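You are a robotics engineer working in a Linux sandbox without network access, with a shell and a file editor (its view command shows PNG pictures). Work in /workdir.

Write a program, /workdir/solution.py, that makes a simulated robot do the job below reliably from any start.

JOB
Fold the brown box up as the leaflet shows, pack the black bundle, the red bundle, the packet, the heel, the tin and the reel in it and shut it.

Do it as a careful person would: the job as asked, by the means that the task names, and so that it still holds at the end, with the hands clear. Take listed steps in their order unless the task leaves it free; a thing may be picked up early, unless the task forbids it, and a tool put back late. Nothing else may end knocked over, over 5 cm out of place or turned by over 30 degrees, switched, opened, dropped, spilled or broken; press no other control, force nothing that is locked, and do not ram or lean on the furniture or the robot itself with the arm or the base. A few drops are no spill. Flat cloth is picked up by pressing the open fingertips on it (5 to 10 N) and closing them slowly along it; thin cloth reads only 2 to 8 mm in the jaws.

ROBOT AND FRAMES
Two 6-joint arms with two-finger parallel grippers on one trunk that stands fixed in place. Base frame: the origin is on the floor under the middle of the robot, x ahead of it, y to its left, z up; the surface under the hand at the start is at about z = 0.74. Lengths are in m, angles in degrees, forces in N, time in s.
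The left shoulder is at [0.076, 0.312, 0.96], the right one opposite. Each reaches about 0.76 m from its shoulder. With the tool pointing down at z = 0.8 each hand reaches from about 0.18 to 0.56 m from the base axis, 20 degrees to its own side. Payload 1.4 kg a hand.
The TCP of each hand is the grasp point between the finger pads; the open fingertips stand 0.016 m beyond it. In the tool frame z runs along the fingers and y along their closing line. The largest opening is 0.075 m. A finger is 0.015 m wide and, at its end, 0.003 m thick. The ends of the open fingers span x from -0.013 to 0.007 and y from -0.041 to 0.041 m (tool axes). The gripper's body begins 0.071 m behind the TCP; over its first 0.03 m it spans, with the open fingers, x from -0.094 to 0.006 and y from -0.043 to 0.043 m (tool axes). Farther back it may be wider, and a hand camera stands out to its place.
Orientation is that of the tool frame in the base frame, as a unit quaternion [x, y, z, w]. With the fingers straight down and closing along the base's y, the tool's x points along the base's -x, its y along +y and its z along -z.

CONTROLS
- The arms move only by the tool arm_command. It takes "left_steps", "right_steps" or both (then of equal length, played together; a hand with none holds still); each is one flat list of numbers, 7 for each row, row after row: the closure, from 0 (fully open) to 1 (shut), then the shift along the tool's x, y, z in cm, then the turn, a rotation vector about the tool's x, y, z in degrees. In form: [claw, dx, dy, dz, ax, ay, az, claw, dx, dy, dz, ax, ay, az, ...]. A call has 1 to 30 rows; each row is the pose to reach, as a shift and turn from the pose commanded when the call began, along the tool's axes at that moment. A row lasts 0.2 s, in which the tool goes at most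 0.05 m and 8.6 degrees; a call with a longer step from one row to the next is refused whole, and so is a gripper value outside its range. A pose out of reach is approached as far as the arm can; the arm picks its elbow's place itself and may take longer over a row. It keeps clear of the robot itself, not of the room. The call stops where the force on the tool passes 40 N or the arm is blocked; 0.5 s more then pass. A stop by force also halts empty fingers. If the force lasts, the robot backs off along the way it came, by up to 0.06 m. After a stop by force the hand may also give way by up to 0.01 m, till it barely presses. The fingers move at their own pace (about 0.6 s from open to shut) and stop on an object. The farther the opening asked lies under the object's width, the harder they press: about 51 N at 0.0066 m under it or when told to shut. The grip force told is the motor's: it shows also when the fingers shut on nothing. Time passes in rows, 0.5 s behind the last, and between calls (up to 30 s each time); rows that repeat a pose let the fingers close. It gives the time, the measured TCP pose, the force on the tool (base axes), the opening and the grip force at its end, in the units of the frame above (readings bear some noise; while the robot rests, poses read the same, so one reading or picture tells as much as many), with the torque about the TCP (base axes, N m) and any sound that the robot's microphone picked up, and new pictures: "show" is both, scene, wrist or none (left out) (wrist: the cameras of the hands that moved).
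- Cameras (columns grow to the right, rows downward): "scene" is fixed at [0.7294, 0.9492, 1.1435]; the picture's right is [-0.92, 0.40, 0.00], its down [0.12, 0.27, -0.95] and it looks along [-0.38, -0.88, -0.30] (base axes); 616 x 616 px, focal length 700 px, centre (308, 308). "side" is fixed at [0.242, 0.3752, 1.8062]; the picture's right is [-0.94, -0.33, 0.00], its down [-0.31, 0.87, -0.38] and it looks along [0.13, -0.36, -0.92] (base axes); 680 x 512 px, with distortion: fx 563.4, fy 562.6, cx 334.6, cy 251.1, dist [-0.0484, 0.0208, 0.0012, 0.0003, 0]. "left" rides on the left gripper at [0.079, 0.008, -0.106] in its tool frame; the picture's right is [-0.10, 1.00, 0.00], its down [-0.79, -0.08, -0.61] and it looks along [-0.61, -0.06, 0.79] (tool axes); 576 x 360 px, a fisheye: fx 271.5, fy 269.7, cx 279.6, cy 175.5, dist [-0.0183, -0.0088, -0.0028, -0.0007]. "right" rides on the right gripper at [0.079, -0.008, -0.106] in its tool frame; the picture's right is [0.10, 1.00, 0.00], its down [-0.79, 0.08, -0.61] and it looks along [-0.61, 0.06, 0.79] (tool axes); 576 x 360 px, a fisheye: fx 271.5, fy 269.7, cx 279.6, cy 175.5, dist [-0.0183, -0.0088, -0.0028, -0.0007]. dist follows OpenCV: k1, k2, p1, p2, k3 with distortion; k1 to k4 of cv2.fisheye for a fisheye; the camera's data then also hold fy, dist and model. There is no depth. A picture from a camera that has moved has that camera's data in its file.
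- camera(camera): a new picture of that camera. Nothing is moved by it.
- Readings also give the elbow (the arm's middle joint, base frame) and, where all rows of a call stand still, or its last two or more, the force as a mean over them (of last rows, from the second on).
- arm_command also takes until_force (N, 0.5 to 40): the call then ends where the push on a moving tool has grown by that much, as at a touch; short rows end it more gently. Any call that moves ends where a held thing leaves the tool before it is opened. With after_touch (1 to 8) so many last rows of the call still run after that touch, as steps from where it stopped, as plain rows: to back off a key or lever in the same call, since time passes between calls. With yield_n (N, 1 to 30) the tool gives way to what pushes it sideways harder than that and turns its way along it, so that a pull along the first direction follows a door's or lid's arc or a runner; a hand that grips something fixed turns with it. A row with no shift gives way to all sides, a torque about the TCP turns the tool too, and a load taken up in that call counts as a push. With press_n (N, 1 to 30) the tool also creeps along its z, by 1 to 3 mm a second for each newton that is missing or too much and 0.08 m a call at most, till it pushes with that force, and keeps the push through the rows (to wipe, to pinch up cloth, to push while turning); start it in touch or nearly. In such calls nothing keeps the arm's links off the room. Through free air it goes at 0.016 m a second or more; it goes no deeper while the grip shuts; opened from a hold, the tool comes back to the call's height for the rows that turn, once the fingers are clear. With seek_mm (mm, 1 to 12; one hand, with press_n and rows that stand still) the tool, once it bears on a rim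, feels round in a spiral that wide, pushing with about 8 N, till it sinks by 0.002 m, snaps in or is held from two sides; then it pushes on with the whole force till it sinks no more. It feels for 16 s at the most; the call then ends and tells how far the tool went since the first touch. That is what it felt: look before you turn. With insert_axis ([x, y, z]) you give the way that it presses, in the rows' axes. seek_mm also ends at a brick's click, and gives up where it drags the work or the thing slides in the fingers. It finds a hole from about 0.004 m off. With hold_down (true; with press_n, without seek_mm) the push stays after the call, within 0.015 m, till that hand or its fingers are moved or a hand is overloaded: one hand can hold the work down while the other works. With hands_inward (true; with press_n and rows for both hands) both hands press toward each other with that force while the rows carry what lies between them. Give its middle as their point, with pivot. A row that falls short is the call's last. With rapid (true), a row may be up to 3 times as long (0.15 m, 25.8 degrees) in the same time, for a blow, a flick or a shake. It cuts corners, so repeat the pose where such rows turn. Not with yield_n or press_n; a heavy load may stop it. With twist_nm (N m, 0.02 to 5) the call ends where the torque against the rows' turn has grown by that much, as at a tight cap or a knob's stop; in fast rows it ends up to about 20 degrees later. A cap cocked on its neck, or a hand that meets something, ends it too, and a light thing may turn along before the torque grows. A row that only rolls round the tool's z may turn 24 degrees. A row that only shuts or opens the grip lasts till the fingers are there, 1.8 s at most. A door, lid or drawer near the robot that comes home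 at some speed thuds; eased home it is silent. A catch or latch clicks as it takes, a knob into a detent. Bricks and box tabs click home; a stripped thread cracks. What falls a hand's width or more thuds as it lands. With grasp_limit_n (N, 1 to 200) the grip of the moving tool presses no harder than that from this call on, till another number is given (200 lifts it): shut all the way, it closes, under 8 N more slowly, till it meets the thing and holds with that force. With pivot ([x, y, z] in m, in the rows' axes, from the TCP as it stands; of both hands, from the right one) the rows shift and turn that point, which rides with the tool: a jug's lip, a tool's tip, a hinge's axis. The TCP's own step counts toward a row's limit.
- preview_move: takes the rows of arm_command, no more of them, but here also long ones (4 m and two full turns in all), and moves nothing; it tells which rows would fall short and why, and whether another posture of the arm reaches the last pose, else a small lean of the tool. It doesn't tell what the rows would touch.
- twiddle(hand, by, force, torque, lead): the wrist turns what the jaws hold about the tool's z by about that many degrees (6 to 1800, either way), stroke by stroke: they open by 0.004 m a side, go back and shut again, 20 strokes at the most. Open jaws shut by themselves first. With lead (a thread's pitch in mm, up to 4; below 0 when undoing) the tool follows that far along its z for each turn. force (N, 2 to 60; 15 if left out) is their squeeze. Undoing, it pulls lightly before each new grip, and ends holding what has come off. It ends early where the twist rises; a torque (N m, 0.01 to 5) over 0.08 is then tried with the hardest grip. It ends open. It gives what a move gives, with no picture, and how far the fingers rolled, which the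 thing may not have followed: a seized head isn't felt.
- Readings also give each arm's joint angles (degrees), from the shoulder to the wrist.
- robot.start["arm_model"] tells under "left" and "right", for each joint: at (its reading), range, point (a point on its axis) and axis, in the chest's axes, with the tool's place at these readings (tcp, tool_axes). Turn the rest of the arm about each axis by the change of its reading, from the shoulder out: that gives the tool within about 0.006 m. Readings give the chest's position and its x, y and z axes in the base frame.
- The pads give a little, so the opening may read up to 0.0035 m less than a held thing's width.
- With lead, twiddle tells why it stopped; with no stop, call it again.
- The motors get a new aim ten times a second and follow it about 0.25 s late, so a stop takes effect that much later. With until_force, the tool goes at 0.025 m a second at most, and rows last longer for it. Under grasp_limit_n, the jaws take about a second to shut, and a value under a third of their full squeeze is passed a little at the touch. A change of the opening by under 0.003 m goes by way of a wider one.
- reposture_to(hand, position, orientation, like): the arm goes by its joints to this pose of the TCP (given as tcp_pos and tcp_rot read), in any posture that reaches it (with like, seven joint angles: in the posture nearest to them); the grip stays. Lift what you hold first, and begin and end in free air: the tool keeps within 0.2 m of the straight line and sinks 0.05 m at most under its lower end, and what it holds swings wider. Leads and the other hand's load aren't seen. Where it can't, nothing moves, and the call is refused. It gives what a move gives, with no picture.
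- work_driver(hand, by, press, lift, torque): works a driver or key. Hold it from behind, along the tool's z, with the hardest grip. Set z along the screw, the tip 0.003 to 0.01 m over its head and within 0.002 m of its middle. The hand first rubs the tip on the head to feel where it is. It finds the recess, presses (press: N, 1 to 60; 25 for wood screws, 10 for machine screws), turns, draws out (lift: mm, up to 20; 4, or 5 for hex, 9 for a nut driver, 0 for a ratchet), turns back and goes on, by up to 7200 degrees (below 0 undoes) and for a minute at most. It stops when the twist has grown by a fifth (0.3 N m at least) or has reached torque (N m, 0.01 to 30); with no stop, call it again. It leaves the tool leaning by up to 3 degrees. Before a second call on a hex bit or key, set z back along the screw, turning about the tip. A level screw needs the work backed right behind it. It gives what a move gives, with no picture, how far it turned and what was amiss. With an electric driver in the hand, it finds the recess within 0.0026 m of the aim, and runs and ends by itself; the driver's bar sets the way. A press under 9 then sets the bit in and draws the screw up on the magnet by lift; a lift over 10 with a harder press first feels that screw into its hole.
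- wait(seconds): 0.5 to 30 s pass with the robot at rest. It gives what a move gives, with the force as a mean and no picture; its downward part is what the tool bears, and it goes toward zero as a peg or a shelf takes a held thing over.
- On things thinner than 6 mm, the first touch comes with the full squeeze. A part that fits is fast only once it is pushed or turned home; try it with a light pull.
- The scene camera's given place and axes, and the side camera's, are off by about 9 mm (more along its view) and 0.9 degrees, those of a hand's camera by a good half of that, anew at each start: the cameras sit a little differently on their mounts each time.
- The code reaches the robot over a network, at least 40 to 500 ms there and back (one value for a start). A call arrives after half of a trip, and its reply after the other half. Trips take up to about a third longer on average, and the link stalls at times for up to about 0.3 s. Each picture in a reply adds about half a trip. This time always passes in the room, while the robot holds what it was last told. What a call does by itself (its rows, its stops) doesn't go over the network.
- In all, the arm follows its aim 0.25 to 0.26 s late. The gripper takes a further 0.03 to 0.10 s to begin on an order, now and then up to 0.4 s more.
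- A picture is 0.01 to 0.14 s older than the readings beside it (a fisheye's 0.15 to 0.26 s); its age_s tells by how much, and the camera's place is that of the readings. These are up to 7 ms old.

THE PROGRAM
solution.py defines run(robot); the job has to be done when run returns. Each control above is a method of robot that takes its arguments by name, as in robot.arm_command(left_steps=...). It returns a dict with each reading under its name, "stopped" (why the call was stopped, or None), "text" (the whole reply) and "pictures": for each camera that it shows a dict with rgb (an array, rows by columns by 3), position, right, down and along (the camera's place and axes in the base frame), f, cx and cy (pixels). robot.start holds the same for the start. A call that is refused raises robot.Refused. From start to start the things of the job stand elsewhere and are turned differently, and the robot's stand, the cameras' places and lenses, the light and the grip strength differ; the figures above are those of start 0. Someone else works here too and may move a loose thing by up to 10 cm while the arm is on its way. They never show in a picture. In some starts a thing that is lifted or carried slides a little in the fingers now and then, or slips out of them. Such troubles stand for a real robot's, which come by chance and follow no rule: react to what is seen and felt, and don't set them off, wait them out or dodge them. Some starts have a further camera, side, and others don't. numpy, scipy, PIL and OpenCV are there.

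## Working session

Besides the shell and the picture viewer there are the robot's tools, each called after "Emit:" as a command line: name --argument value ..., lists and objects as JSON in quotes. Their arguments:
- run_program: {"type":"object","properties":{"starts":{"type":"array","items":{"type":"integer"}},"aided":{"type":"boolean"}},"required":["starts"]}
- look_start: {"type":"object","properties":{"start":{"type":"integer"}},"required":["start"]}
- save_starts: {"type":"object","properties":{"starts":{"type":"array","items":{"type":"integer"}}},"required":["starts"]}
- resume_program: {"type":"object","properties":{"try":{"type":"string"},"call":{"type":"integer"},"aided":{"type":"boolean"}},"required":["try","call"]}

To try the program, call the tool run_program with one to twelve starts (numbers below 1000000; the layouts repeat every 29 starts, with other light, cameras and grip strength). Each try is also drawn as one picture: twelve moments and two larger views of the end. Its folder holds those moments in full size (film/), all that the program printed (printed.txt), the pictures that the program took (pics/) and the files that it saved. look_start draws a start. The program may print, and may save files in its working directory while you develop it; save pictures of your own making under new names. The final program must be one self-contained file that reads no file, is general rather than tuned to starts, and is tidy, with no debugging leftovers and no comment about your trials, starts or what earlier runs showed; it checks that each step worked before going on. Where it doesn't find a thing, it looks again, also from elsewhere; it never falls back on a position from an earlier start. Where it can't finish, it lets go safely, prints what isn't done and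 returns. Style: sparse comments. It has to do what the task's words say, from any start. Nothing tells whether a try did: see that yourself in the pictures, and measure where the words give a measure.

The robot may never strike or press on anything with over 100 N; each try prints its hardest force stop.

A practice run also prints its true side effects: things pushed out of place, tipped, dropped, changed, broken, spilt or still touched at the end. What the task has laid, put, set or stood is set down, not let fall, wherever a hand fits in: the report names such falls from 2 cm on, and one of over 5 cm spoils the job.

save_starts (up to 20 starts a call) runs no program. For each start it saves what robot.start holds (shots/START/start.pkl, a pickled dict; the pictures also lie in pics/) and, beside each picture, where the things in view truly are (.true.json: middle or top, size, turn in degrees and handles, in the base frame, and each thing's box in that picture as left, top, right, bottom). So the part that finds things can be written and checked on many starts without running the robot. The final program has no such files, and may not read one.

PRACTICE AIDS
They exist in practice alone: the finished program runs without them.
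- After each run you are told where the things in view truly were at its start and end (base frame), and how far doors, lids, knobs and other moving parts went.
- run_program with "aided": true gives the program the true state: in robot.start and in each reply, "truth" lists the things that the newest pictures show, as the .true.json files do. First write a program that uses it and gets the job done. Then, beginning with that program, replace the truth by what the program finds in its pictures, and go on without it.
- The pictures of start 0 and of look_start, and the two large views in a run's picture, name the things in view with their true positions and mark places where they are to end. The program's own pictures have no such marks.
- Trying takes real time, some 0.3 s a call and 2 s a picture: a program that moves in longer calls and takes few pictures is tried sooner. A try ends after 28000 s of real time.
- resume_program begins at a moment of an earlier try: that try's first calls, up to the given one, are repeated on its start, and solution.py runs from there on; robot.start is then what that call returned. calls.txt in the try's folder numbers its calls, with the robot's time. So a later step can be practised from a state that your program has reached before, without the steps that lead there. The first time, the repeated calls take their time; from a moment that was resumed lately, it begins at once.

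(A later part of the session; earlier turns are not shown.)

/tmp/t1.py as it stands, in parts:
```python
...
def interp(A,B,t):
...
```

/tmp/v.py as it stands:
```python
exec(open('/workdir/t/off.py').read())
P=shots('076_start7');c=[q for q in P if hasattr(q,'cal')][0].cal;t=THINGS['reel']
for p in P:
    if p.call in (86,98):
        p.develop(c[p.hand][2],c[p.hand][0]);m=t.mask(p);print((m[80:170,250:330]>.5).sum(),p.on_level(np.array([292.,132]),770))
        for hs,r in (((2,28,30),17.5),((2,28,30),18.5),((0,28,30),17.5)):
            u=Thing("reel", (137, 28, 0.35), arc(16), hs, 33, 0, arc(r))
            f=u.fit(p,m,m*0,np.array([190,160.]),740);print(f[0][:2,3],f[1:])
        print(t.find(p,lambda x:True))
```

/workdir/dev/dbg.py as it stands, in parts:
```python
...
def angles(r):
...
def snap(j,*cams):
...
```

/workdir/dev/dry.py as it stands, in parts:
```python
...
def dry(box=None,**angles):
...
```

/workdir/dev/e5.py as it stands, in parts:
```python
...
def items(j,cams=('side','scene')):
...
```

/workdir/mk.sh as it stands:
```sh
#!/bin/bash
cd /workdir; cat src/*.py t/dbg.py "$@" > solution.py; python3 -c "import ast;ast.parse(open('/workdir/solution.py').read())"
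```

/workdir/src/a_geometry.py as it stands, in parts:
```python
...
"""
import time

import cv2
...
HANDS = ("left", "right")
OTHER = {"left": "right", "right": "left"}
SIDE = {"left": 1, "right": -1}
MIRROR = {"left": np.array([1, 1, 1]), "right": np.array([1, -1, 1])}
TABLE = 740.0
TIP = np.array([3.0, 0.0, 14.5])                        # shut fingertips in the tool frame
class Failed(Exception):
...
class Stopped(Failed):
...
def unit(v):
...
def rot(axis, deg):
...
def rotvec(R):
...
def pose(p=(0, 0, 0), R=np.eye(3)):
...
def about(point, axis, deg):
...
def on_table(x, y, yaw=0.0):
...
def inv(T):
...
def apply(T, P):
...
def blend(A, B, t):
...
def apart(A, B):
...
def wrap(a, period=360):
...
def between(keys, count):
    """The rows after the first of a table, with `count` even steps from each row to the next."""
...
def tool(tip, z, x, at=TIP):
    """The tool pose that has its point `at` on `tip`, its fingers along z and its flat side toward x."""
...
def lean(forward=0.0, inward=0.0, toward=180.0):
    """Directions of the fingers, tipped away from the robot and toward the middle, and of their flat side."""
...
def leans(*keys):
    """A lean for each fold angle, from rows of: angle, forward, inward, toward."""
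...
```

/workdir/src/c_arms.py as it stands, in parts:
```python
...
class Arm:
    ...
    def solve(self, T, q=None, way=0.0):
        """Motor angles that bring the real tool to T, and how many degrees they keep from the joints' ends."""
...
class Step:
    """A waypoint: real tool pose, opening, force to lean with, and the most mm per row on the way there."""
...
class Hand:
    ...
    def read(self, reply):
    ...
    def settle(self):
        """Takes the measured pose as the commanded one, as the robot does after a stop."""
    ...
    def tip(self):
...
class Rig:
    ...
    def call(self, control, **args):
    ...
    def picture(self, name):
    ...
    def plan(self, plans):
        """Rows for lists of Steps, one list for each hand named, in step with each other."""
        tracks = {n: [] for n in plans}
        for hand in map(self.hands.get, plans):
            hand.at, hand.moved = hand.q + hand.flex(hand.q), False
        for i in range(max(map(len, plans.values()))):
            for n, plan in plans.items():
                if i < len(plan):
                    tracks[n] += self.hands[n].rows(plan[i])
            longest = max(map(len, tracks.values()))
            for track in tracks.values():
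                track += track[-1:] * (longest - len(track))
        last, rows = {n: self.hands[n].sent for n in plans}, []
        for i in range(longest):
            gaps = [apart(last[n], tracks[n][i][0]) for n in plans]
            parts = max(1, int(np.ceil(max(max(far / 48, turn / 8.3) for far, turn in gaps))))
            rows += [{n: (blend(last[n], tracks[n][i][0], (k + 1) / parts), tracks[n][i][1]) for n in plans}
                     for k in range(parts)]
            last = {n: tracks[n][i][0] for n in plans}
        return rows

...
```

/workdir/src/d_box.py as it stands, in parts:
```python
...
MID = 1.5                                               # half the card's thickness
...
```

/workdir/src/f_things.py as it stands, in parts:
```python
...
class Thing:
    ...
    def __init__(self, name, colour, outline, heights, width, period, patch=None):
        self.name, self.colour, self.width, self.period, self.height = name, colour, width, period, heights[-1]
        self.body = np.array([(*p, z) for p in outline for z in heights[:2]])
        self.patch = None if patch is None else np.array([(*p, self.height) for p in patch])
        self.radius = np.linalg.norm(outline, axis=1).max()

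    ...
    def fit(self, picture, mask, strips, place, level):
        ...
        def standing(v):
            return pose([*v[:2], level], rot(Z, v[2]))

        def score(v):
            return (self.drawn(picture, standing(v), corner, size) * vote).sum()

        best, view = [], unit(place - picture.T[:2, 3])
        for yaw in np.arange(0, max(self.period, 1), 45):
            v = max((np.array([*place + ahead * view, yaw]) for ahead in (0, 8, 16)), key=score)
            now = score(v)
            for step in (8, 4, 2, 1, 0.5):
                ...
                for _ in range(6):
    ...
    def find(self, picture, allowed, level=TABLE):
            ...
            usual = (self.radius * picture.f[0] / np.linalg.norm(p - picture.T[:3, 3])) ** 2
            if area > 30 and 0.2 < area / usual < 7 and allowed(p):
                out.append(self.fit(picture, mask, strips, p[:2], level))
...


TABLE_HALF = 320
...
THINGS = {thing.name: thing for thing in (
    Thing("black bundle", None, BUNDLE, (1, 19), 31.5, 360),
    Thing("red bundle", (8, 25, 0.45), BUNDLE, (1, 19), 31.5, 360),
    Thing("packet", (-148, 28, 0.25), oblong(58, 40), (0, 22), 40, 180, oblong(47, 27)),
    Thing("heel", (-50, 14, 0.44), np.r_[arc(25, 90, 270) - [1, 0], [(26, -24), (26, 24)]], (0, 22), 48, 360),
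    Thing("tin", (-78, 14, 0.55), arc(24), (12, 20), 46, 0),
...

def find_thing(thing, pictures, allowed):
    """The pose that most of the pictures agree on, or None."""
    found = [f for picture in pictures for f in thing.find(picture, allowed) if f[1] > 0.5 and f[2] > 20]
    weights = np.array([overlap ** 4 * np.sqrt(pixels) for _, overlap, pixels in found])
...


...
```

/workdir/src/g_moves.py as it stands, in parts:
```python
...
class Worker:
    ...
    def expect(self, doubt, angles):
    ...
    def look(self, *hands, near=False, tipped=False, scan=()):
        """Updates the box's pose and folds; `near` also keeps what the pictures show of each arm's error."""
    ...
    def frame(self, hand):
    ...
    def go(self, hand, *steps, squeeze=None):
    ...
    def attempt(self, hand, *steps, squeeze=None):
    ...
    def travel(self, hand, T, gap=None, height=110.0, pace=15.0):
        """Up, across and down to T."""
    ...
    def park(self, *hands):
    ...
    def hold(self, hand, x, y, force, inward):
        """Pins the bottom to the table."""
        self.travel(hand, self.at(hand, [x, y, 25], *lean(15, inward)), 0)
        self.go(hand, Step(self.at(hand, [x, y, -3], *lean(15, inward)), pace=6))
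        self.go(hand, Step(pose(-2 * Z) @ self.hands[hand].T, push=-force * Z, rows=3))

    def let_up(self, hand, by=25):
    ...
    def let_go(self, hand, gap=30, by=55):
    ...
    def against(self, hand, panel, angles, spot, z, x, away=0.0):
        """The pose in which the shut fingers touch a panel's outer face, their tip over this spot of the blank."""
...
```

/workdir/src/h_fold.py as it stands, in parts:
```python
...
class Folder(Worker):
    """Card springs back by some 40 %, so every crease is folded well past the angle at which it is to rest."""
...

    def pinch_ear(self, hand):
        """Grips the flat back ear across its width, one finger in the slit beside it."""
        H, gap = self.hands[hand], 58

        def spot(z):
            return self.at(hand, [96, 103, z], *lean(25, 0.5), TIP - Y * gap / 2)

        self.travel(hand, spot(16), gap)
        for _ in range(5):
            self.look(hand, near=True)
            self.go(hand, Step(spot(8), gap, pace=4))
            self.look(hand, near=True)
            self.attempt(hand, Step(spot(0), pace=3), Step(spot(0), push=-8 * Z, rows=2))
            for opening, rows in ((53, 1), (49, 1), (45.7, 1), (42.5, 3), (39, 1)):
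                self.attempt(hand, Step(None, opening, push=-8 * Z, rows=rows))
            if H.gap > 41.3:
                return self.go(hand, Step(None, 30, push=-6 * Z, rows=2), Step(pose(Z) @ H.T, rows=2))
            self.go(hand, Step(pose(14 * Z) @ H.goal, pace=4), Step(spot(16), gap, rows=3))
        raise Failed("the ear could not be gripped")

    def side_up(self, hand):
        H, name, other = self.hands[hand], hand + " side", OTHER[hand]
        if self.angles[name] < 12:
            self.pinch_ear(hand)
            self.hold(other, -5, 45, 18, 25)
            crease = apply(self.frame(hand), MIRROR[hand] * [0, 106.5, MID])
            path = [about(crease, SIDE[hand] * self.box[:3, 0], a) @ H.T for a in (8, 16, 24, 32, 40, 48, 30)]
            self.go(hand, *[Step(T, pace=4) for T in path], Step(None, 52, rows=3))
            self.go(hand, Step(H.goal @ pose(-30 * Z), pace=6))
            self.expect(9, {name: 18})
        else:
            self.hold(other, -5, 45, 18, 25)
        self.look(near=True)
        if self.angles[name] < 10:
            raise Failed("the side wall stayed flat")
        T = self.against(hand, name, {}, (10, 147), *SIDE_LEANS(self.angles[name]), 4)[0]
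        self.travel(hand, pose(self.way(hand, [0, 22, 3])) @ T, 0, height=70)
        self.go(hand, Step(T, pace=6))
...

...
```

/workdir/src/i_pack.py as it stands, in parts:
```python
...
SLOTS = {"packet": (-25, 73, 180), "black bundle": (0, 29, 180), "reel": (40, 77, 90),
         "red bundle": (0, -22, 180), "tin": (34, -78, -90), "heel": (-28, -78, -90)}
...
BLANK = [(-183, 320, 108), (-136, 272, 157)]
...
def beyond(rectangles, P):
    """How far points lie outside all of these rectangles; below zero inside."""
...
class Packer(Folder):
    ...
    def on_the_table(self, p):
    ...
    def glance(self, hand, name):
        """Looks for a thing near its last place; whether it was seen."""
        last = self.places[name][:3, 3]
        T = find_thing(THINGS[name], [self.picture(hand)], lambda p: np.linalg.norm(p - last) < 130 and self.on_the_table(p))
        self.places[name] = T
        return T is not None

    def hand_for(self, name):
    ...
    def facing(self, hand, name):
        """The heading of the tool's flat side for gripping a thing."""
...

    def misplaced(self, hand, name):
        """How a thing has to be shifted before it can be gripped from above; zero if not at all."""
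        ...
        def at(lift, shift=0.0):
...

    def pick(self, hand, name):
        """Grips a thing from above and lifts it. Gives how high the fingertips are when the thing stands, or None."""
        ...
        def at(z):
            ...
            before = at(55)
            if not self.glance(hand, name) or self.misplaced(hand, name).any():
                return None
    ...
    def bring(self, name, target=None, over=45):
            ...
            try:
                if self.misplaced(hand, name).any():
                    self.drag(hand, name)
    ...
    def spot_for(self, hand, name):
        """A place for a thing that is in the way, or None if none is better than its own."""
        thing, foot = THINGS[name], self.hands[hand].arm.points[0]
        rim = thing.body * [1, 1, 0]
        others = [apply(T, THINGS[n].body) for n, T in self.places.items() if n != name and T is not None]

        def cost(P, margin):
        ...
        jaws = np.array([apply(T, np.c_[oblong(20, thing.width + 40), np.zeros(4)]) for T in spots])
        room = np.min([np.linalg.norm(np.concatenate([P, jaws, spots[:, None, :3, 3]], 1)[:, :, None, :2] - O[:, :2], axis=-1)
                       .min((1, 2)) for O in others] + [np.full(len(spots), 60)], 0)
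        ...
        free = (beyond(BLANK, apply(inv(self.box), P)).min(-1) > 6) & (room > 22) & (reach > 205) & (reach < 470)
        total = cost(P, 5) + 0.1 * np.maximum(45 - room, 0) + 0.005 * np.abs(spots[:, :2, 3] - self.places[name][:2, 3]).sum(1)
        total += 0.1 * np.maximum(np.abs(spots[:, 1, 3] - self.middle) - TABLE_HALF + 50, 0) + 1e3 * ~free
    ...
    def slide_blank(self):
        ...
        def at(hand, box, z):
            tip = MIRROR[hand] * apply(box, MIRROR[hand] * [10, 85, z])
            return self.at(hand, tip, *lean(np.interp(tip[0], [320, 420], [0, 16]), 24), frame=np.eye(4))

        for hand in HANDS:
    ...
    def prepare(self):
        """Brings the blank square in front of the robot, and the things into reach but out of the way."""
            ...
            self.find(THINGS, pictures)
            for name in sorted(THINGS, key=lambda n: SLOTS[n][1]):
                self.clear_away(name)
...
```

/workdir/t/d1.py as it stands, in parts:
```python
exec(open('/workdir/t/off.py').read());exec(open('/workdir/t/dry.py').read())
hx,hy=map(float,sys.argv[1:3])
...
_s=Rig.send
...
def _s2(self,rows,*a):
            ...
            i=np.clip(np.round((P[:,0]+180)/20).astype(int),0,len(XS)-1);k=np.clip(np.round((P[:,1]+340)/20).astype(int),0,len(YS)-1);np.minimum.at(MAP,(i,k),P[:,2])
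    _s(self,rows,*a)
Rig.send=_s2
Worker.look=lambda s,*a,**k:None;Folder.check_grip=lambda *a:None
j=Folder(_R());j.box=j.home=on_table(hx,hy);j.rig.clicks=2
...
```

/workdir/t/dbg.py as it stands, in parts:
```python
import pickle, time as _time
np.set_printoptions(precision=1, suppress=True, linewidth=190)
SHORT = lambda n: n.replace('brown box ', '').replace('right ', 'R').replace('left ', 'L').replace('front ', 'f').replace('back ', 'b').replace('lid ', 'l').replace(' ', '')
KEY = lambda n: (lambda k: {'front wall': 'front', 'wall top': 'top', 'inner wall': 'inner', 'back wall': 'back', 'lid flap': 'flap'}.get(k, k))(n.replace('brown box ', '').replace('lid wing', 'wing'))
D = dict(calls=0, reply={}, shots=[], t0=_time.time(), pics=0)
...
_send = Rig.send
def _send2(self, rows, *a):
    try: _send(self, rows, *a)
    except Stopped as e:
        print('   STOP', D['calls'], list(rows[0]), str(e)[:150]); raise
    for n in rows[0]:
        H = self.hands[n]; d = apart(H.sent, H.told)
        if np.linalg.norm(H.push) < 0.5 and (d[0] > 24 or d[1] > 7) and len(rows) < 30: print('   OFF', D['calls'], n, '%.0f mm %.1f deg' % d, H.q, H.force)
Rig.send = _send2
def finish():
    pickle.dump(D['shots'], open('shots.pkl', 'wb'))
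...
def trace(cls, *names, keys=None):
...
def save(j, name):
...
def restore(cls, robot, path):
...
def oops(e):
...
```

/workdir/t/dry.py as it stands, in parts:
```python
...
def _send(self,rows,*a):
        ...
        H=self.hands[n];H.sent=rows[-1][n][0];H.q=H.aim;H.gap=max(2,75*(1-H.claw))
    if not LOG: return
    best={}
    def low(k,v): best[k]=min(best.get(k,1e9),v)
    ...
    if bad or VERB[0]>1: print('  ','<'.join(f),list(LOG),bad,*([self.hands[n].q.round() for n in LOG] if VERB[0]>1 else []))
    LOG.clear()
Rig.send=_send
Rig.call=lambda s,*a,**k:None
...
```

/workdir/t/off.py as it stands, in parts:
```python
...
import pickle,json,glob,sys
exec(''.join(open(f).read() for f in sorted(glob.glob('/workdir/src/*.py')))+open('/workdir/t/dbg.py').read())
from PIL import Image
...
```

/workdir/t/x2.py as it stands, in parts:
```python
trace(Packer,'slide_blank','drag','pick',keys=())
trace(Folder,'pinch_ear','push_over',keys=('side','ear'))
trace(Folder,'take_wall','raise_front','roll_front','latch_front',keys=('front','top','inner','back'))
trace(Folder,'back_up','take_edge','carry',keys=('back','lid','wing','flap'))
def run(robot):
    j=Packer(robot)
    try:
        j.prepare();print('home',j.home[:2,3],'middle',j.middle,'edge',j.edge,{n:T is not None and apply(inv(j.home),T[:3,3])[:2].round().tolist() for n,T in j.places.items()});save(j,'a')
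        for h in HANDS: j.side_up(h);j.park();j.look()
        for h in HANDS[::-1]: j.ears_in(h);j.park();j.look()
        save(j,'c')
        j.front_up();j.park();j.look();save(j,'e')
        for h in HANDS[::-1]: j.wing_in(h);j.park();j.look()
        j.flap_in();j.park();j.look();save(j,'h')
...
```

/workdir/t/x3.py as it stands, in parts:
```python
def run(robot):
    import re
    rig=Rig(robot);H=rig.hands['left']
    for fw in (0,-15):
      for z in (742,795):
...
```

```bash
cd /workdir && python3 - <<'E'
p='src/f_things.py';s=open(p).read()
s=s.replace("for ahead in (0, 8, 16))","for ahead in range(0, 19, 3))").replace("0.2 < area / usual < 7","0.1 < area / usual < 7")
s=s.replace("def find_thing(thing, pictures, allowed):","def find_thing(thing, pictures, allowed, least=0.5):").replace("if f[1] > 0.5 and f[2] > 20]","if f[1] > least and f[2] > 20]")
open(p,'w').write(s)
p='src/i_pack.py';s=open(p).read()
s=s.replace('''        T = find_thing(THINGS[name], [self.picture(hand)], lambda p: np.linalg.norm(p - last) < 130 and self.on_the_table(p))
        self.places[name] = T
        return T is not None
''','''        self.places[name] = find_thing(THINGS[name], [self.picture(hand)],
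                                       lambda p: np.linalg.norm(p - last) < 130 and self.on_the_table(p), 0.35)
        return self.places[name] is not None
''')
s=s.replace('''            tip = MIRROR[hand] * apply(box, MIRROR[hand] * [10, 85, z])
            return self.at(hand, tip, *lean(np.interp(tip[0], [320, 420], [0, 16]), 24), frame=np.eye(4))
''','''            return self.at(hand, MIRROR[hand] * apply(box, MIRROR[hand] * [-68, 97, z]), *lean(0, 8), frame=np.eye(4))
''')
open(p,'w').write(s)
p='src/g_moves.py';s=open(p).read()
s=s.replace('''        self.travel(hand, self.at(hand, [x, y, 25], *lean(15, inward)), 0)
        self.go(hand, Step(self.at(hand, [x, y, -3], *lean(15, inward)), pace=6))
''','''        leaning = lean(np.interp(x, [0, 100], [6, 15]), inward)
        self.travel(hand, self.at(hand, [x, y, 25], *leaning), 0)
        self.go(hand, Step(self.at(hand, [x, y, -3], *leaning), pace=6))
''')
open(p,'w').write(s)
p='src/c_arms.py';s=open(p).read()
a=s.index("        last, rows = {n: self.hands[n].sent for n in plans}, []")
s=s[:a]+'''        return [dict(zip(tracks, row)) for row in zip(*tracks.values())]

    def move(self, squeeze=None, **plans):
        hands = [self.hands[n] for n in plans]
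        before = [dict(vars(hand)) for hand in hands]
        try:
            rows = self.plan(plans)
        except Failed:
            for hand, state in zip(hands, before):
                vars(hand).update(state)
            raise
        self.play(rows, squeeze)
        for _ in range(3):
            before = [hand.q for hand in hands]
            if not any(np.abs(hand.q - hand.aim).max() > 4 and not hand.push.any() for hand in hands):
                break
            self.play(rows[-1:] * 2)
            if max(np.abs(hand.q - q).max() for hand, q in zip(hands, before)) < 1:
                break

    def spread(self, rows):
        """The rows with more between them wherever a step would be too long."""
        last, out = {n: self.hands[n].sent for n in rows[0]}, []
        for row in rows:
            parts = 1 + int(max(max(far / 48, turn / 8.3) for n in row for far, turn in [apart(last[n], row[n][0])]))
            out += [{n: (blend(last[n], T, k / parts), claw) for n, (T, claw) in row.items()} for k in range(1, parts + 1)]
            last = {n: row[n][0] for n in row}
        return out

    def play(self, rows, squeeze=None):
        """Sends rows. A call that ends only because card came loose from the jaws is taken up where it ended."""
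        rows, patience = self.spread(rows), 3
        while rows:
            held = {n: (hand.sent, hand.claw) for n, hand in self.hands.items()}
            reply = self.send(rows[:30], squeeze)
            stop = str(reply["stopped"] or "")
            short = [line for line in reply["text"].split("\\n") if "out of reach" in line]
            if "left the tool" in stop and patience and not short:
                for hand in self.hands.values():
                    hand.sent = hand.told
                done = min([int(row) for row in re.findall(r"row (\\d+)", stop)] + [len(rows), 30]) - 1
                rows, patience = self.spread([held | row for row in rows[done:]]), patience - 1
            elif stop or short:
                idle = {n: [Step(push=hand.push, rows=2)] for n, hand in self.hands.items()
                        if n not in rows[0] and hand.push.any()}
                for n in HANDS if stop else rows[0]:
                    self.hands[n].settle()
                if idle and stop:
                    self.move(**idle)
                raise Stopped(stop or short[0])
            else:
                rows = rows[30:]

    def send(self, rows, squeeze):
        args = {} if squeeze is None else {"grasp_limit_n": squeeze}
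        for n in rows[0]:
            back = inv(self.hands[n].sent)
            args[n + "_steps"] = [float(v) for row in rows for D in [back @ row[n][0]]
                                  for v in (row[n][1], *D[:3, 3] / 10, *rotvec(D))]
        reply = self.call("arm_command", **args)
        for n in rows[0]:
            self.hands[n].sent = rows[-1][n][0]
        return reply
'''
open(p,'w').write(s)
p='src/a_geometry.py';s=open(p).read()
s=s.replace("import time\n","import re\nimport time\n");open(p,'w').write(s)
p='t/dbg.py';s=open(p).read()
a=s.index("def _send2");b=s.index("Rig.send = _send2")
s=s[:a]+'''def _send2(self, rows, *a):
    r = _send(self, rows, *a); short = [l for l in r['text'].split('\\n') if 'out of reach' in l]
    if r['stopped'] or short: print('   STOP', D['calls'], list(rows[0]), str(r['stopped'] or short[0][50:])[:110]); return r
    for n in rows[0]:
        H = self.hands[n]; d = apart(H.sent, H.told)
        if np.linalg.norm(H.push) < 0.5 and (d[0] > 24 or d[1] > 7) and len(rows) < 30: print('   OFF', D['calls'], n, '%.0f mm %.1f deg' % d, H.q, H.force)
    return r
'''+s[b:]
s+='''def snap(j, *cams):
    for c in cams: j.rig.call('camera', camera=c)
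def tru(n): return next((t for t in D['reply'].get('truth', []) if KEY(t['name']) == n), {})
'''
open(p,'w').write(s)
p='t/dry.py';s=open(p).read()
s=s.replace("    if not LOG: return\n","    if not LOG: return dict(stopped=None,text='')\n").replace("    LOG.clear()\n","    LOG.clear();return dict(stopped=None,text='')\n");open(p,'w').write(s)
p='t/d1.py';s=open(p).read()
s=s.replace("    _s(self,rows,*a)\n","    return _s(self,rows,*a)\n");open(p,'w').write(s)
E
cat >> /tmp/v.py <<'E'
arm=HH['left'].arm
for ln in (20,30,35,40,43,45):
    for r in range(760,400,-5):
        q,room=arm.solve(tool([60+r,300,760],*lean(ln)))
        if room>0: print(ln,r,q);break
E
python3 /tmp/v.py | tail -9
```

```text
       [  0. ,   1. ,   0. , 162. ],
       [  0. ,   0. ,   1. , 740. ],
       [  0. ,   0. ,   0. ,   1. ]]), np.float32(0.44123244), np.float32(227.64429))]
20 575 [-0.  80.  21.5 58.5 90.  -0. ]
30 620 [-0.  81.6 20.9 47.5 90.  -0. ]
35 640 [-0.  80.4 25.3 39.4 90.  -0. ]
40 660 [-0.  80.8 26.8 32.4 90.  -0. ]
43 670 [-0.  79.9 30.1 26.9 90.  -0. ]
45 680 [-0.  82.5 26.  26.5 90.  -0. ]
```

```bash
cd /workdir && cat > t/x3.py <<'E'
def dtest(j,hand,name,mode,force):
    H,thing=j.hands[hand],THINGS[name];snap(j,'scene');c0=np.array(tru(name)['centre'])*1000
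    j.places[name]=on_table(*(apply(D['M'],c0)[:2]))
    def at(lift,back=0.):
        out=(j.places[name][:3,3]-H.arm.points[0])*[1,1,0];r=np.linalg.norm(out);u=unit(out);across=np.cross(u,Z)
        aim=min(r+3,668 if mode=='B' else 999)-back
        tip=j.places[name][:3,3]+Z*(thing.height+lift)+u*(aim-r)
        if mode=='A': return tool(tip,rot(across,np.interp(r,[470,550,610,670,700],[5,22,36,50,56]))@-Z,across*SIDE[hand])
        return tool(tip,rot(across,np.interp(aim,[470,555,600,640,668],[0,20,30,40,44]))@-Z,-u)
    j.travel(hand,at(35,10),0,height=130);ok=j.glance(hand,name);print(name,mode,force,c0,ok and j.places[name][:3,3])
    if not ok: return
    j.go(hand,Step(at(20),pace=12),Step(at(0),pace=5),Step(at(-1),push=-force*Z,rows=3));print('  touch',H.tip-apply(at(0),TIP),H.force,H.q);snap(j,'scene')
    for b in (30,60):
        j.go(hand,Step(at(-1,b),push=-force*Z,pace=8));print('  ',b,H.tip-apply(at(0,b),TIP),H.force,np.array(tru(name).get('centre',0))*1000-c0)
    j.let_up(hand,40)
def sides(j,hand,end,force,dwell):
    po=Worker.push_over
    def po2(s,hand,panel,spot,leaning,e,f,back):
        H=s.hands[hand]
        for e,f,w in ((138,5.5,0),(138,5.5,dwell),(end,force,0)):
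            go=Worker.go;n=[0]
            def go2(s,h,*st,**k):
                if len(st)==6 and not st[0].push.any():
                    print('  max',tru(panel).get('now'),H.push,H.force)
                    if w: s.rig.call('wait',seconds=w);print('  max',tru(panel).get('now'))
                go(s,h,*st,**k)
            Worker.go=go2;snap(s,'side')
            try: po(s,hand,panel,spot,leans((90,10,45,180),(135,10,25,180),(165,10,12,180)),e,f,e-68)
            finally: Worker.go=go
            print(' rest',e,f,w,tru(panel).get('now'));s.angles[panel]=tru(panel).get('now',70)
    Worker.push_over=po2
    try: j.side_up(hand)
    finally: Worker.push_over=po
    j.park();j.look()
def run(robot):
    j=restore(Packer,robot,'076_start11/a')
    try:
        for a in (('right','tin','A',4),('right','tin','B',4),('left','packet','B',4),('left','packet','A',4)):
            dtest(j,*a)
        j.park();j.look()
        sides(j,'left',160,9,15);sides(j,'right',170,12,0)
    except Exception as e: oops(e)
    finish()
E
./mk.sh t/x3.py
```

```text
(no output)
```

Emit:
resume_program --try "076_start11" --call 182 --aided true

```text
start 11: the program ran to its end; ended at 444 s after 64 calls; force stops 0; side effects: fb box is still touched; fb box left back ear is still touched; fb box back is still touched; picture: runs/077_start11/film.png
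truly, at the start (base frame, m): brown box middle [0.445, -0.01, 0.741], turned -90.0 degrees; black bundle middle [0.456, 0.185, 0.75], turned -95.0 degrees; brown box inside top [0.446, -0.01, 0.743], turned -90.0 degrees; red bundle middle [0.347, -0.236, 0.75], turned -147.0 degrees; packet middle [0.728, 0.161, 0.751], turned -18.0 degrees; heel middle [0.566, -0.228, 0.751], turned -13.0 degrees; tin middle [0.74, -0.229, 0.75], turned 52.0 degrees; reel middle [0.549, 0.257, 0.755], turned -16.0 degrees; yellow duster middle [0.423, -0.627, 0.74]; brown box right front ear middle [0.339, -0.14, 0.741], turned to -0.0 degrees (shut 90.0, open 0.0); brown box left front ear middle [0.34, 0.122, 0.741], turned to -0.0 degrees (shut 90.0, open 0.0)
truly, at the end (base frame, m): brown box middle [0.355, -0.024, 0.741], turned -93.0 degrees; black bundle middle [0.391, 0.198, 0.75], turned -90.0 degrees; brown box inside top [0.357, -0.024, 0.743], turned -93.0 degrees; red bundle middle [0.323, -0.234, 0.75], turned -96.0 degrees; packet middle [0.625, 0.183, 0.751], turned -18.0 degrees; heel middle [0.401, -0.244, 0.751], turned -16.0 degrees; tin middle [0.656, -0.238, 0.75], turned 51.0 degrees; reel middle [0.405, 0.292, 0.755], turned -23.0 degrees; brown box left back ear middle [0.465, 0.095, 0.758], turned to -2.2 degrees (shut 90.0, open 0.0); brown box right side middle [0.348, -0.155, 0.742], turned to 0.2 degrees (shut 90.0, open 0.0); brown box left side middle [0.362, 0.1, 0.759], turned to 44.1 degrees (shut 90.0, open 0.0); brown box left lid wing middle [0.567, 0.086, 0.742], turned to 0.1 degrees (shut 90.0, open 0.0); brown box back wall middle [0.459, -0.029, 0.741], turned to 0.1 degrees (shut 90.0, open 0.0); brown box front wall middle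 [0.252, -0.018, 0.742], turned to 0.0 degrees (shut 90.0, open 0.0); brown box right back ear middle [0.452, -0.16, 0.742], turned to 0.1 degrees (shut 90.0, open 0.0); brown box right front ear middle [0.244, -0.149, 0.742], turned to 0.0 degrees (shut 90.0, open 0.0)
truly, parts that move: brown box right front ear turns from 90 (shut) to 0 (open) degrees: -0 at the start, -0 to -0 on the way, 0 at the end; brown box left front ear turns from 90 (shut) to 0 (open) degrees: -0 at the start, -0 to -0 on the way, -0 at the end; brown box right side turns from 90 (shut) to 0 (open) degrees: 0 at the start, 0 to 0.2 on the way, 0.2 at the end; brown box left side turns from 90 (shut) to 0 (open) degrees: 0 at the start, -0.1 to 44.1 on the way, 44.1 at the end; brown box wall top turns from 90 (shut) to 0 (open) degrees: -0 at the start, -0 to -0 on the way, -0 at the end; brown box inner wall turns from 90 (shut) to 0 (open) degrees: -0 at the start, -0 to -0 on the way, -0 at the end; brown box front wall turns from 90 (shut) to 0 (open) degrees: -0 at the start, -0.2 to -0 on the way, 0 at the end; brown box right back ear turns from 90 (shut) to 0 (open) degrees: 0 at the start, 0 to 0.1 on the way, 0.1 at the end
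tin A 4 [ 722. -231.  750.] [ 727.6 -217.5  740. ]
  touch [-2.5 -0.5  0.2] [-0.3 -0.6  5.7] [ 0.7 68.5 67.2 -4.1 85.5 85.1]
   30 [-0.4  3.8  0.2] [1.3 0.3 3.5] [-5.  0.  7.]
   60 [-10.3   4.2 -18.4] [4.5 1.3 0.1] [-15.  -1.   0.]
tin B 4 [ 707. -232.  750.] [ 715.2 -222.3  740. ]
  touch [-2.3  1.7  2.3] [-0.9 -1.   4.6] [ 5.8 74.9 40.  24.1 88.6 -1.3]
   30 [8.2 0.9 3.8] [5.4 1.2 3.8] [-20.  -4.   0.]
   60 [10.1  3.9  2.7] [ 0.6 -1.1  3.6] [-48.  -5.   0.]
packet B 4 [728. 161. 751.] [730.5 179.6 740. ]
  touch [-1.1 -2.5  3.7] [-0.9  1.   9.5] [11.9 76.  37.2 21.5 89.1 -0.4]
   30 [ 9.7 -2.6  4.6] [4.2 0.  4.1] [-18.   4.   0.]
   60 [ 7.2 -2.5  3.9] [-0.3  0.2  1.2] [-49.  11.   0.]
packet A 4 [678. 172. 751.] [675.6 187.3 740. ]
  touch [-1.8 -1.1 -0. ] [-0.7 -0.5  5.3] [ 6.4 61.  73.1  5.4 85.8 85.6]
   30 [ 4.6 -3.8  2.7] [ 4.2 -1.   3.3] [-23.   5.   0.]
   60 [ 4.3 -3.9  2.3] [2.6 0.2 1.8] [-53.  11.   0.]
#36 look run lr n185 s1.00 box err [0, -1, 0] 1 
#38 look pinch_ear l n42 s0.98 box err [-1, 1, 0] 0 
#40 look pinch_ear l n43 s0.98 box err [1, 1, 0] 1 
   STOP 45 ['left'] stopped in row 3 (left hand): the held thing left the tool; the commanded pose is now the measured one
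#49 look pinch_ear l n41 s0.98 box err [3, 1, 0] 1 
#51 look pinch_ear l n42 s0.98 box err [-1, 2, 0] 0 
   STOP 56 ['left'] stopped in row 3 (left hand): the held thing left the tool; the commanded pose is now the measured one
   STOP 57 ['left', 'right'] stopped in row 2 (left hand): the held thing left the tool; the commanded pose is now the measured one
   STOP 64 ['left'] rm can: row 15 (row 15: the arm would meet the other arm; short by 0.002 m and 4.0 degrees)
OOPS Stopped('left hand out of reach, approached as far as the arm can: row 15 (row 15: the arm would meet the other arm; short by 0.002 m and 4.0 degrees)') ['run:1801', 'sides:1792', 'side_up:1156', 'go:1032', 'move:454', 'play:492']
calls 64 pics 10 real 222 cpu 6 start 02:29:35
```

```bash
cd /workdir && cat > last.sh <<'E'
#!/bin/bash
cd /workdir; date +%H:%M; n=$(ls runs | tail -1 | cut -c1-3)
for d in runs/${n}_*${2}; do echo "== $d"; grep -vE "${3:-zzzz}" $d/log.txt | sed 's/np.float64//g; s/\(\.[0-9]\)[0-9]\{6,\}/\1/g' | tail -${1:-60} | cut -c1-190; done
E
./last.sh
```

```text
02:33
== runs/077_start11grep: runs/077_start11/log.txt: No such file or directory
```

```bash
cd /workdir && python3 - <<'E'
p='t/dbg.py';s=open(p).read()
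s=s.replace("np.set_printoptions","""_print = print
def print(*a):
    line = ' '.join(map(str, a))
    if 'OFFLINE' in globals() or line.startswith(('OOPS', 'calls', 'END')): _print(line)
    if 'OFFLINE' not in globals(): open('log.txt', 'a').write(line + '\\n')
np.set_printoptions""",1)
open(p,'w').write(s)
p='src/g_moves.py';s=open(p).read()
s=s.replace("leaning = lean(np.interp(x, [0, 100], [6, 15]), inward)","leaning = lean(np.interp(x, [0, 100], [10, 15]), inward)");open(p,'w').write(s)
p='src/h_fold.py';s=open(p).read()
s=s.replace("self.hold(other, -5, 45, 18, 25)","self.hold(other, 0, 65, 18, 25)");open(p,'w').write(s)
p='src/i_pack.py';s=open(p).read()
a=s.index("    def misplaced(self");b=s.index("    def pick(self")
s=s[:a]+'''    def radius(self, hand, P):
        return np.linalg.norm((P - self.hands[hand].arm.points[0])[..., :2], axis=-1)

    def least_x(self, hand, name):
        """How near to the robot's body the gripper may take this thing."""
        return np.interp(abs(wrap(self.facing(hand, name) - 180)), [0, 30, 60, 90, 105], [208, 214, 233, 243, 264])

    def in_reach(self, hand, name):
        p = self.places[name][:3, 3]
        return self.radius(hand, p) < 478 and p[0] > self.least_x(hand, name)

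    def room(self, name, P):
        """How far points keep from the other things and, while it is flat or not, from the box."""
        others = [np.linalg.norm(P[..., None, :2] - apply(T, THINGS[n].body)[:, :2], axis=-1).min(-1)
                  for n, T in self.places.items() if n != name and T is not None]
        return np.min(others + [beyond(BLANK, apply(inv(self.box), P)) + 16], 0)

    def drag_goal(self, hand, name):
        """The shift that brings a thing into reach past its neighbours."""
        T, foot = self.places[name], self.hands[hand].arm.points[0]
        p = T[:3, 3]
        if self.radius(hand, p) < 400:
            shifts = [(self.least_x(hand, name) + 25 - p[0]) * X + y * Y for y in range(-40, 41, 10)]
        else:
            shifts = [(foot - p + rot(Z, a) @ (p - foot) * r / self.radius(hand, p)) * [1, 1, 0]
                      for a in range(-24, 25, 3) for r in (440, 455)]

        def merit(shift):
            P = apply(T, THINGS[name].body) + np.linspace(0.2, 1, 17)[:, None, None] * shift
            inside = TABLE_HALF - 25 - abs(p[1] + shift[1] - self.middle)
            return min(self.room(name, P).min(), 22) + 3 * min(inside, 0) - 0.05 * np.linalg.norm(shift)

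        return max(shifts, key=merit)

    def drag(self, hand, name):
        """Draws a thing into reach with the shut fingers on its top, for as long as they stay on it."""
        H, thing = self.hands[hand], THINGS[name]

        def at(lift, shift=0.0):
            tip = self.places[name][:3, 3] + Z * (thing.height + lift) + shift
            out, far = unit((tip - H.arm.points[0]) * [1, 1, 0]), self.radius(hand, tip)
            if far < 400:
                return tool(tip, *lean(-12, 0, 180 - 30 * SIDE[hand]))
            tilt = np.interp(far, [470, 555, 600, 640, 668], [0, 20, 30, 40, 44])
            return tool(tip + out * (min(far + 3, 672 - lift / 3) - far), rot(np.cross(out, Z), tilt) @ -Z, -out)

        self.travel(hand, at(35), 0, height=130)
        for _ in range(2):
            before = self.places[name]
            if not self.glance(hand, name) or self.in_reach(hand, name):
                return
            self.go(hand, Step(at(20), pace=12))
            if apart(before, self.places[name])[0] < 15:
                break
        shift = self.drag_goal(hand, name)
        self.go(hand, Step(at(0), pace=5), Step(at(-1), push=-4 * Z, rows=2))
        for t in np.linspace(0, 1, int(np.linalg.norm(shift) / 45) + 2):
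            self.go(hand, Step(at(-1, t * shift), push=1.5 * min(1, 9 * t) * unit(shift) - 4 * Z, pace=10))
            if H.tip[2] < TABLE + thing.height - 10:
                break
        self.places[name] = pose(t * shift) @ self.places[name] if t == 1 else None
        self.let_up(hand, 45)

'''+s[b:]
s=s.replace("if not self.glance(hand, name) or self.misplaced(hand, name).any():","if not self.glance(hand, name) or not self.in_reach(hand, name):")
s=s.replace("if self.misplaced(hand, name).any():","if not self.in_reach(hand, name):")
s=s.replace('''        thing, foot = THINGS[name], self.hands[hand].arm.points[0]
        rim = thing.body * [1, 1, 0]
        others = [apply(T, THINGS[n].body) for n, T in self.places.items() if n != name and T is not None]
''','''        thing = THINGS[name]
        rim = thing.body * [1, 1, 0]
''')
a=s.index("        room = np.min([np.linalg.norm(np.concatenate");b=s.index("        total = cost(P, 5)")
s=s[:a]+'''        room = np.minimum(self.room(name, P).min(1), self.room(name, jaws).min(1) + 10)
        reach = self.radius(hand, spots[:, :3, 3])
        free = (room > 22) & (reach > 205) & (reach < 465)
'''+s[b:]
s=s.replace("sorted(THINGS, key=lambda n: SLOTS[n][1])","sorted(THINGS, key=lambda n: 0 if self.places[n] is None else self.places[n][0, 3])")
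s=s.replace('"""How far points keep from the other things and, while it is flat or not, from the box."""','"""How far points keep from the other things and from the blank, which they may come closer to."""')
open(p,'w').write(s)
p='src/f_things.py';s=open(p).read()
s=s.replace("""        self.body = np.array([(*p, z) for p in outline for z in heights[:2]])
""","""        outline = between(np.r_[outline, outline[:1]], max(1, 24 // len(outline)))
        self.body = np.array([(*p, z) for p in outline for z in heights[:2]])
""")
open(p,'w').write(s)
p='t/x3.py';s=open(p).read()
a=s.index("def sides");s=s[a:]
s=s.replace("""        for a in (('right','tin','A',4),('right','tin','B',4),('left','packet','B',4),('left','packet','A',4)):
            dtest(j,*a)
        j.park();j.look()
""","")
open(p,'w').write(s)
E
./mk.sh t/x3.py
```

```text
(no output)
```

Emit:
resume_program --try "076_start11" --call 182 --aided true

```text
start 11: the program ran to its end; ended at 368 s after 19 calls; force stops 0; side effects: fb box is still touched; picture: runs/078_start11/film.png
truly, at the start (base frame, m): brown box middle [0.445, -0.01, 0.741], turned -90.0 degrees; black bundle middle [0.456, 0.185, 0.75], turned -95.0 degrees; brown box inside top [0.446, -0.01, 0.743], turned -90.0 degrees; red bundle middle [0.347, -0.236, 0.75], turned -147.0 degrees; packet middle [0.728, 0.161, 0.751], turned -18.0 degrees; heel middle [0.566, -0.228, 0.751], turned -13.0 degrees; tin middle [0.74, -0.229, 0.75], turned 52.0 degrees; reel middle [0.549, 0.257, 0.755], turned -16.0 degrees; yellow duster middle [0.423, -0.627, 0.74]; brown box right front ear middle [0.339, -0.14, 0.741], turned to -0.0 degrees (shut 90.0, open 0.0); brown box left front ear middle [0.34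, 0.122, 0.741], turned to -0.0 degrees (shut 90.0, open 0.0)
truly, at the end (base frame, m): brown box middle [0.366, -0.024, 0.741], turned -90.0 degrees; black bundle middle [0.391, 0.198, 0.75], turned -90.0 degrees; brown box inside top [0.368, -0.024, 0.743], turned -90.0 degrees; red bundle middle [0.323, -0.234, 0.75], turned -96.0 degrees; packet middle [0.728, 0.161, 0.751], turned -18.0 degrees; heel middle [0.401, -0.244, 0.751], turned -16.0 degrees; tin middle [0.722, -0.231, 0.75], turned 51.0 degrees; reel middle [0.405, 0.292, 0.755], turned -23.0 degrees; brown box left back ear middle [0.47, 0.107, 0.742], turned to 0.0 degrees (shut 90.0, open 0.0); brown box right side middle [0.366, -0.155, 0.742], turned to 0.5 degrees (shut 90.0, open 0.0); brown box left side middle [0.367, 0.107, 0.742], turned to 0.1 degrees (shut 90.0, open 0.0); brown box front wall middle [0.263, -0.024, 0.742], turned to 0.3 degrees (shut 90.0, open 0.0); brown box right front ear middle [0.261, -0.155, 0.742], turned to 0.3 degrees (shut 90.0, open 0.0); brown box back wall middle [0.47, -0.024, 0.742], turned to 0.2 degrees (shut 90.0, open 0.0); brown box right back ear middle [0.469, -0.155, 0.742], turned to 0.1 degrees (shut 90.0, open 0.0); brown box left lid wing middle [0.572, 0.097, 0.742], turned to 0.1 degrees (shut 90.0, open 0.0)
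truly, parts that move: brown box right front ear turns from 90 (shut) to 0 (open) degrees: -0 at the start, -0 to 0.3 on the way, 0.3 at the end; brown box left front ear turns from 90 (shut) to 0 (open) degrees: -0 at the start, -0 to -0 on the way, -0 at the end; brown box right side turns from 90 (shut) to 0 (open) degrees: 0.1 at the start, 0.1 to 0.5 on the way, 0.5 at the end; brown box left side turns from 90 (shut) to 0 (open) degrees: 0.1 at the start, -1.1 to 1 on the way, 0.1 at the end; brown box right back ear turns from 90 (shut) to 0 (open) degrees: 0.1 at the start, 0.1 to 0.1 on the way, 0.1 at the end; brown box left back ear turns from 90 (shut) to 0 (open) degrees: 0.1 at the start, -0.1 to 0.9 on the way, 0 at the end; brown box front wall turns from 90 (shut) to 0 (open) degrees: -0 at the start, -0 to 0.3 on the way, 0.3 at the end; brown box wall top turns from 90 (shut) to 0 (open) degrees: -0 at the start, -0 to -0 on the way, -0 at the end
OOPS Failed('the side wall stayed flat') ['run:1816', 'sides:1810', 'side_up:1164']
calls 19 pics 4 real 24 cpu 3 start 02:34:20
```

```bash
cd /workdir && ./last.sh 60 '' 'look pinch'
```

```text
02:35
== runs/078_start11
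   STOP 14 ['right'] stopped in row 3 (left hand): the held thing left the tool; the commanded pose is now the measured one
#19 look side_up lr n72 s0.96 box err [1, -1, 0] 0 Lside=0(-1)
OOPS Failed('the side wall stayed flat') ['run:1816', 'sides:1810', 'side_up:1164']
calls 19 pics 4 real 24 cpu 3 start 02:34:20
```

```bash
cd /workdir && python3 - <<'E'
p='src/h_fold.py';s=open(p).read()
a=s.index("    def pinch_ear(self");b=s.index("        T = self.against(hand, name, {}, (10, 147)")
s=s[:a]+'''    def pinch_ear(self, hand):
        """Tries to grip the flat back ear across its width, one finger in the slit beside it."""
        H, gap = self.hands[hand], 58

        def spot(z):
            return self.at(hand, [96, 103, z], *lean(25, 0.5), TIP - Y * gap / 2)

        self.travel(hand, spot(16), gap, height=20 if apart(H.goal, spot(16))[0] < 60 else 110)
        self.look(hand, near=True)
        self.go(hand, Step(spot(8), gap, pace=4))
        self.look(hand, near=True)
        self.attempt(hand, Step(spot(0), pace=3), Step(spot(0), push=-8 * Z, rows=2))
        for opening, rows in ((53, 1), (49, 1), (45.7, 1), (42.5, 3), (39, 1)):
            self.attempt(hand, Step(None, opening, push=-8 * Z, rows=rows))
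        if H.gap > 41.3:
            self.attempt(hand, Step(None, 30, push=-6 * Z, rows=2), Step(pose(Z) @ H.T, rows=2))
        return H.gap > 41

    def side_up(self, hand):
        H, name, other = self.hands[hand], hand + " side", OTHER[hand]
        self.hold(other, 0, 65, 18, 25)
        self.look(near=True)
        for _ in range(8):
            if self.angles[name] > 10:
                break
            if self.pinch_ear(hand):
                crease = apply(self.frame(hand), MIRROR[hand] * [0, 106.5, MID])
                path = [about(crease, SIDE[hand] * self.box[:3, 0], a) @ H.T for a in (8, 16, 24, 32, 40, 48, 30)]
                self.attempt(hand, *[Step(T, pace=4) for T in path])
                self.let_go(hand, 52, 30)
                self.expect(12, {name: 15})
                self.look(near=True)
            else:
                self.let_up(hand, 14)
        else:
            raise Failed("the side wall stayed flat")
'''+s[b:]
open(p,'w').write(s)
p='t/x3.py';s=open(p).read()
a=s.index("def run")
s=s[:a]+'''trace(Packer,'slide_blank','drag','pick',keys=())
_p=Folder.pinch_ear
def _p2(s,h):
    r=_p(s,h);print('   pinch',h,r,round(s.hands[h].gap,1));return r
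Folder.pinch_ear=_p2
def run(robot):
    j=Packer(robot)
    try:
        j.prepare();print('home',j.home[:2,3],{n[:3]:T is not None and apply(inv(j.home),T[:3,3])[:2].round().tolist() for n,T in j.places.items()});save(j,'a')
        sides(j,'left',160,9,15);sides(j,'right',170,12,0);save(j,'b')
    except Exception as e: oops(e)
    finish()
'''
open(p,'w').write(s)
E
./mk.sh t/x3.py
```

```text
(no output)
```

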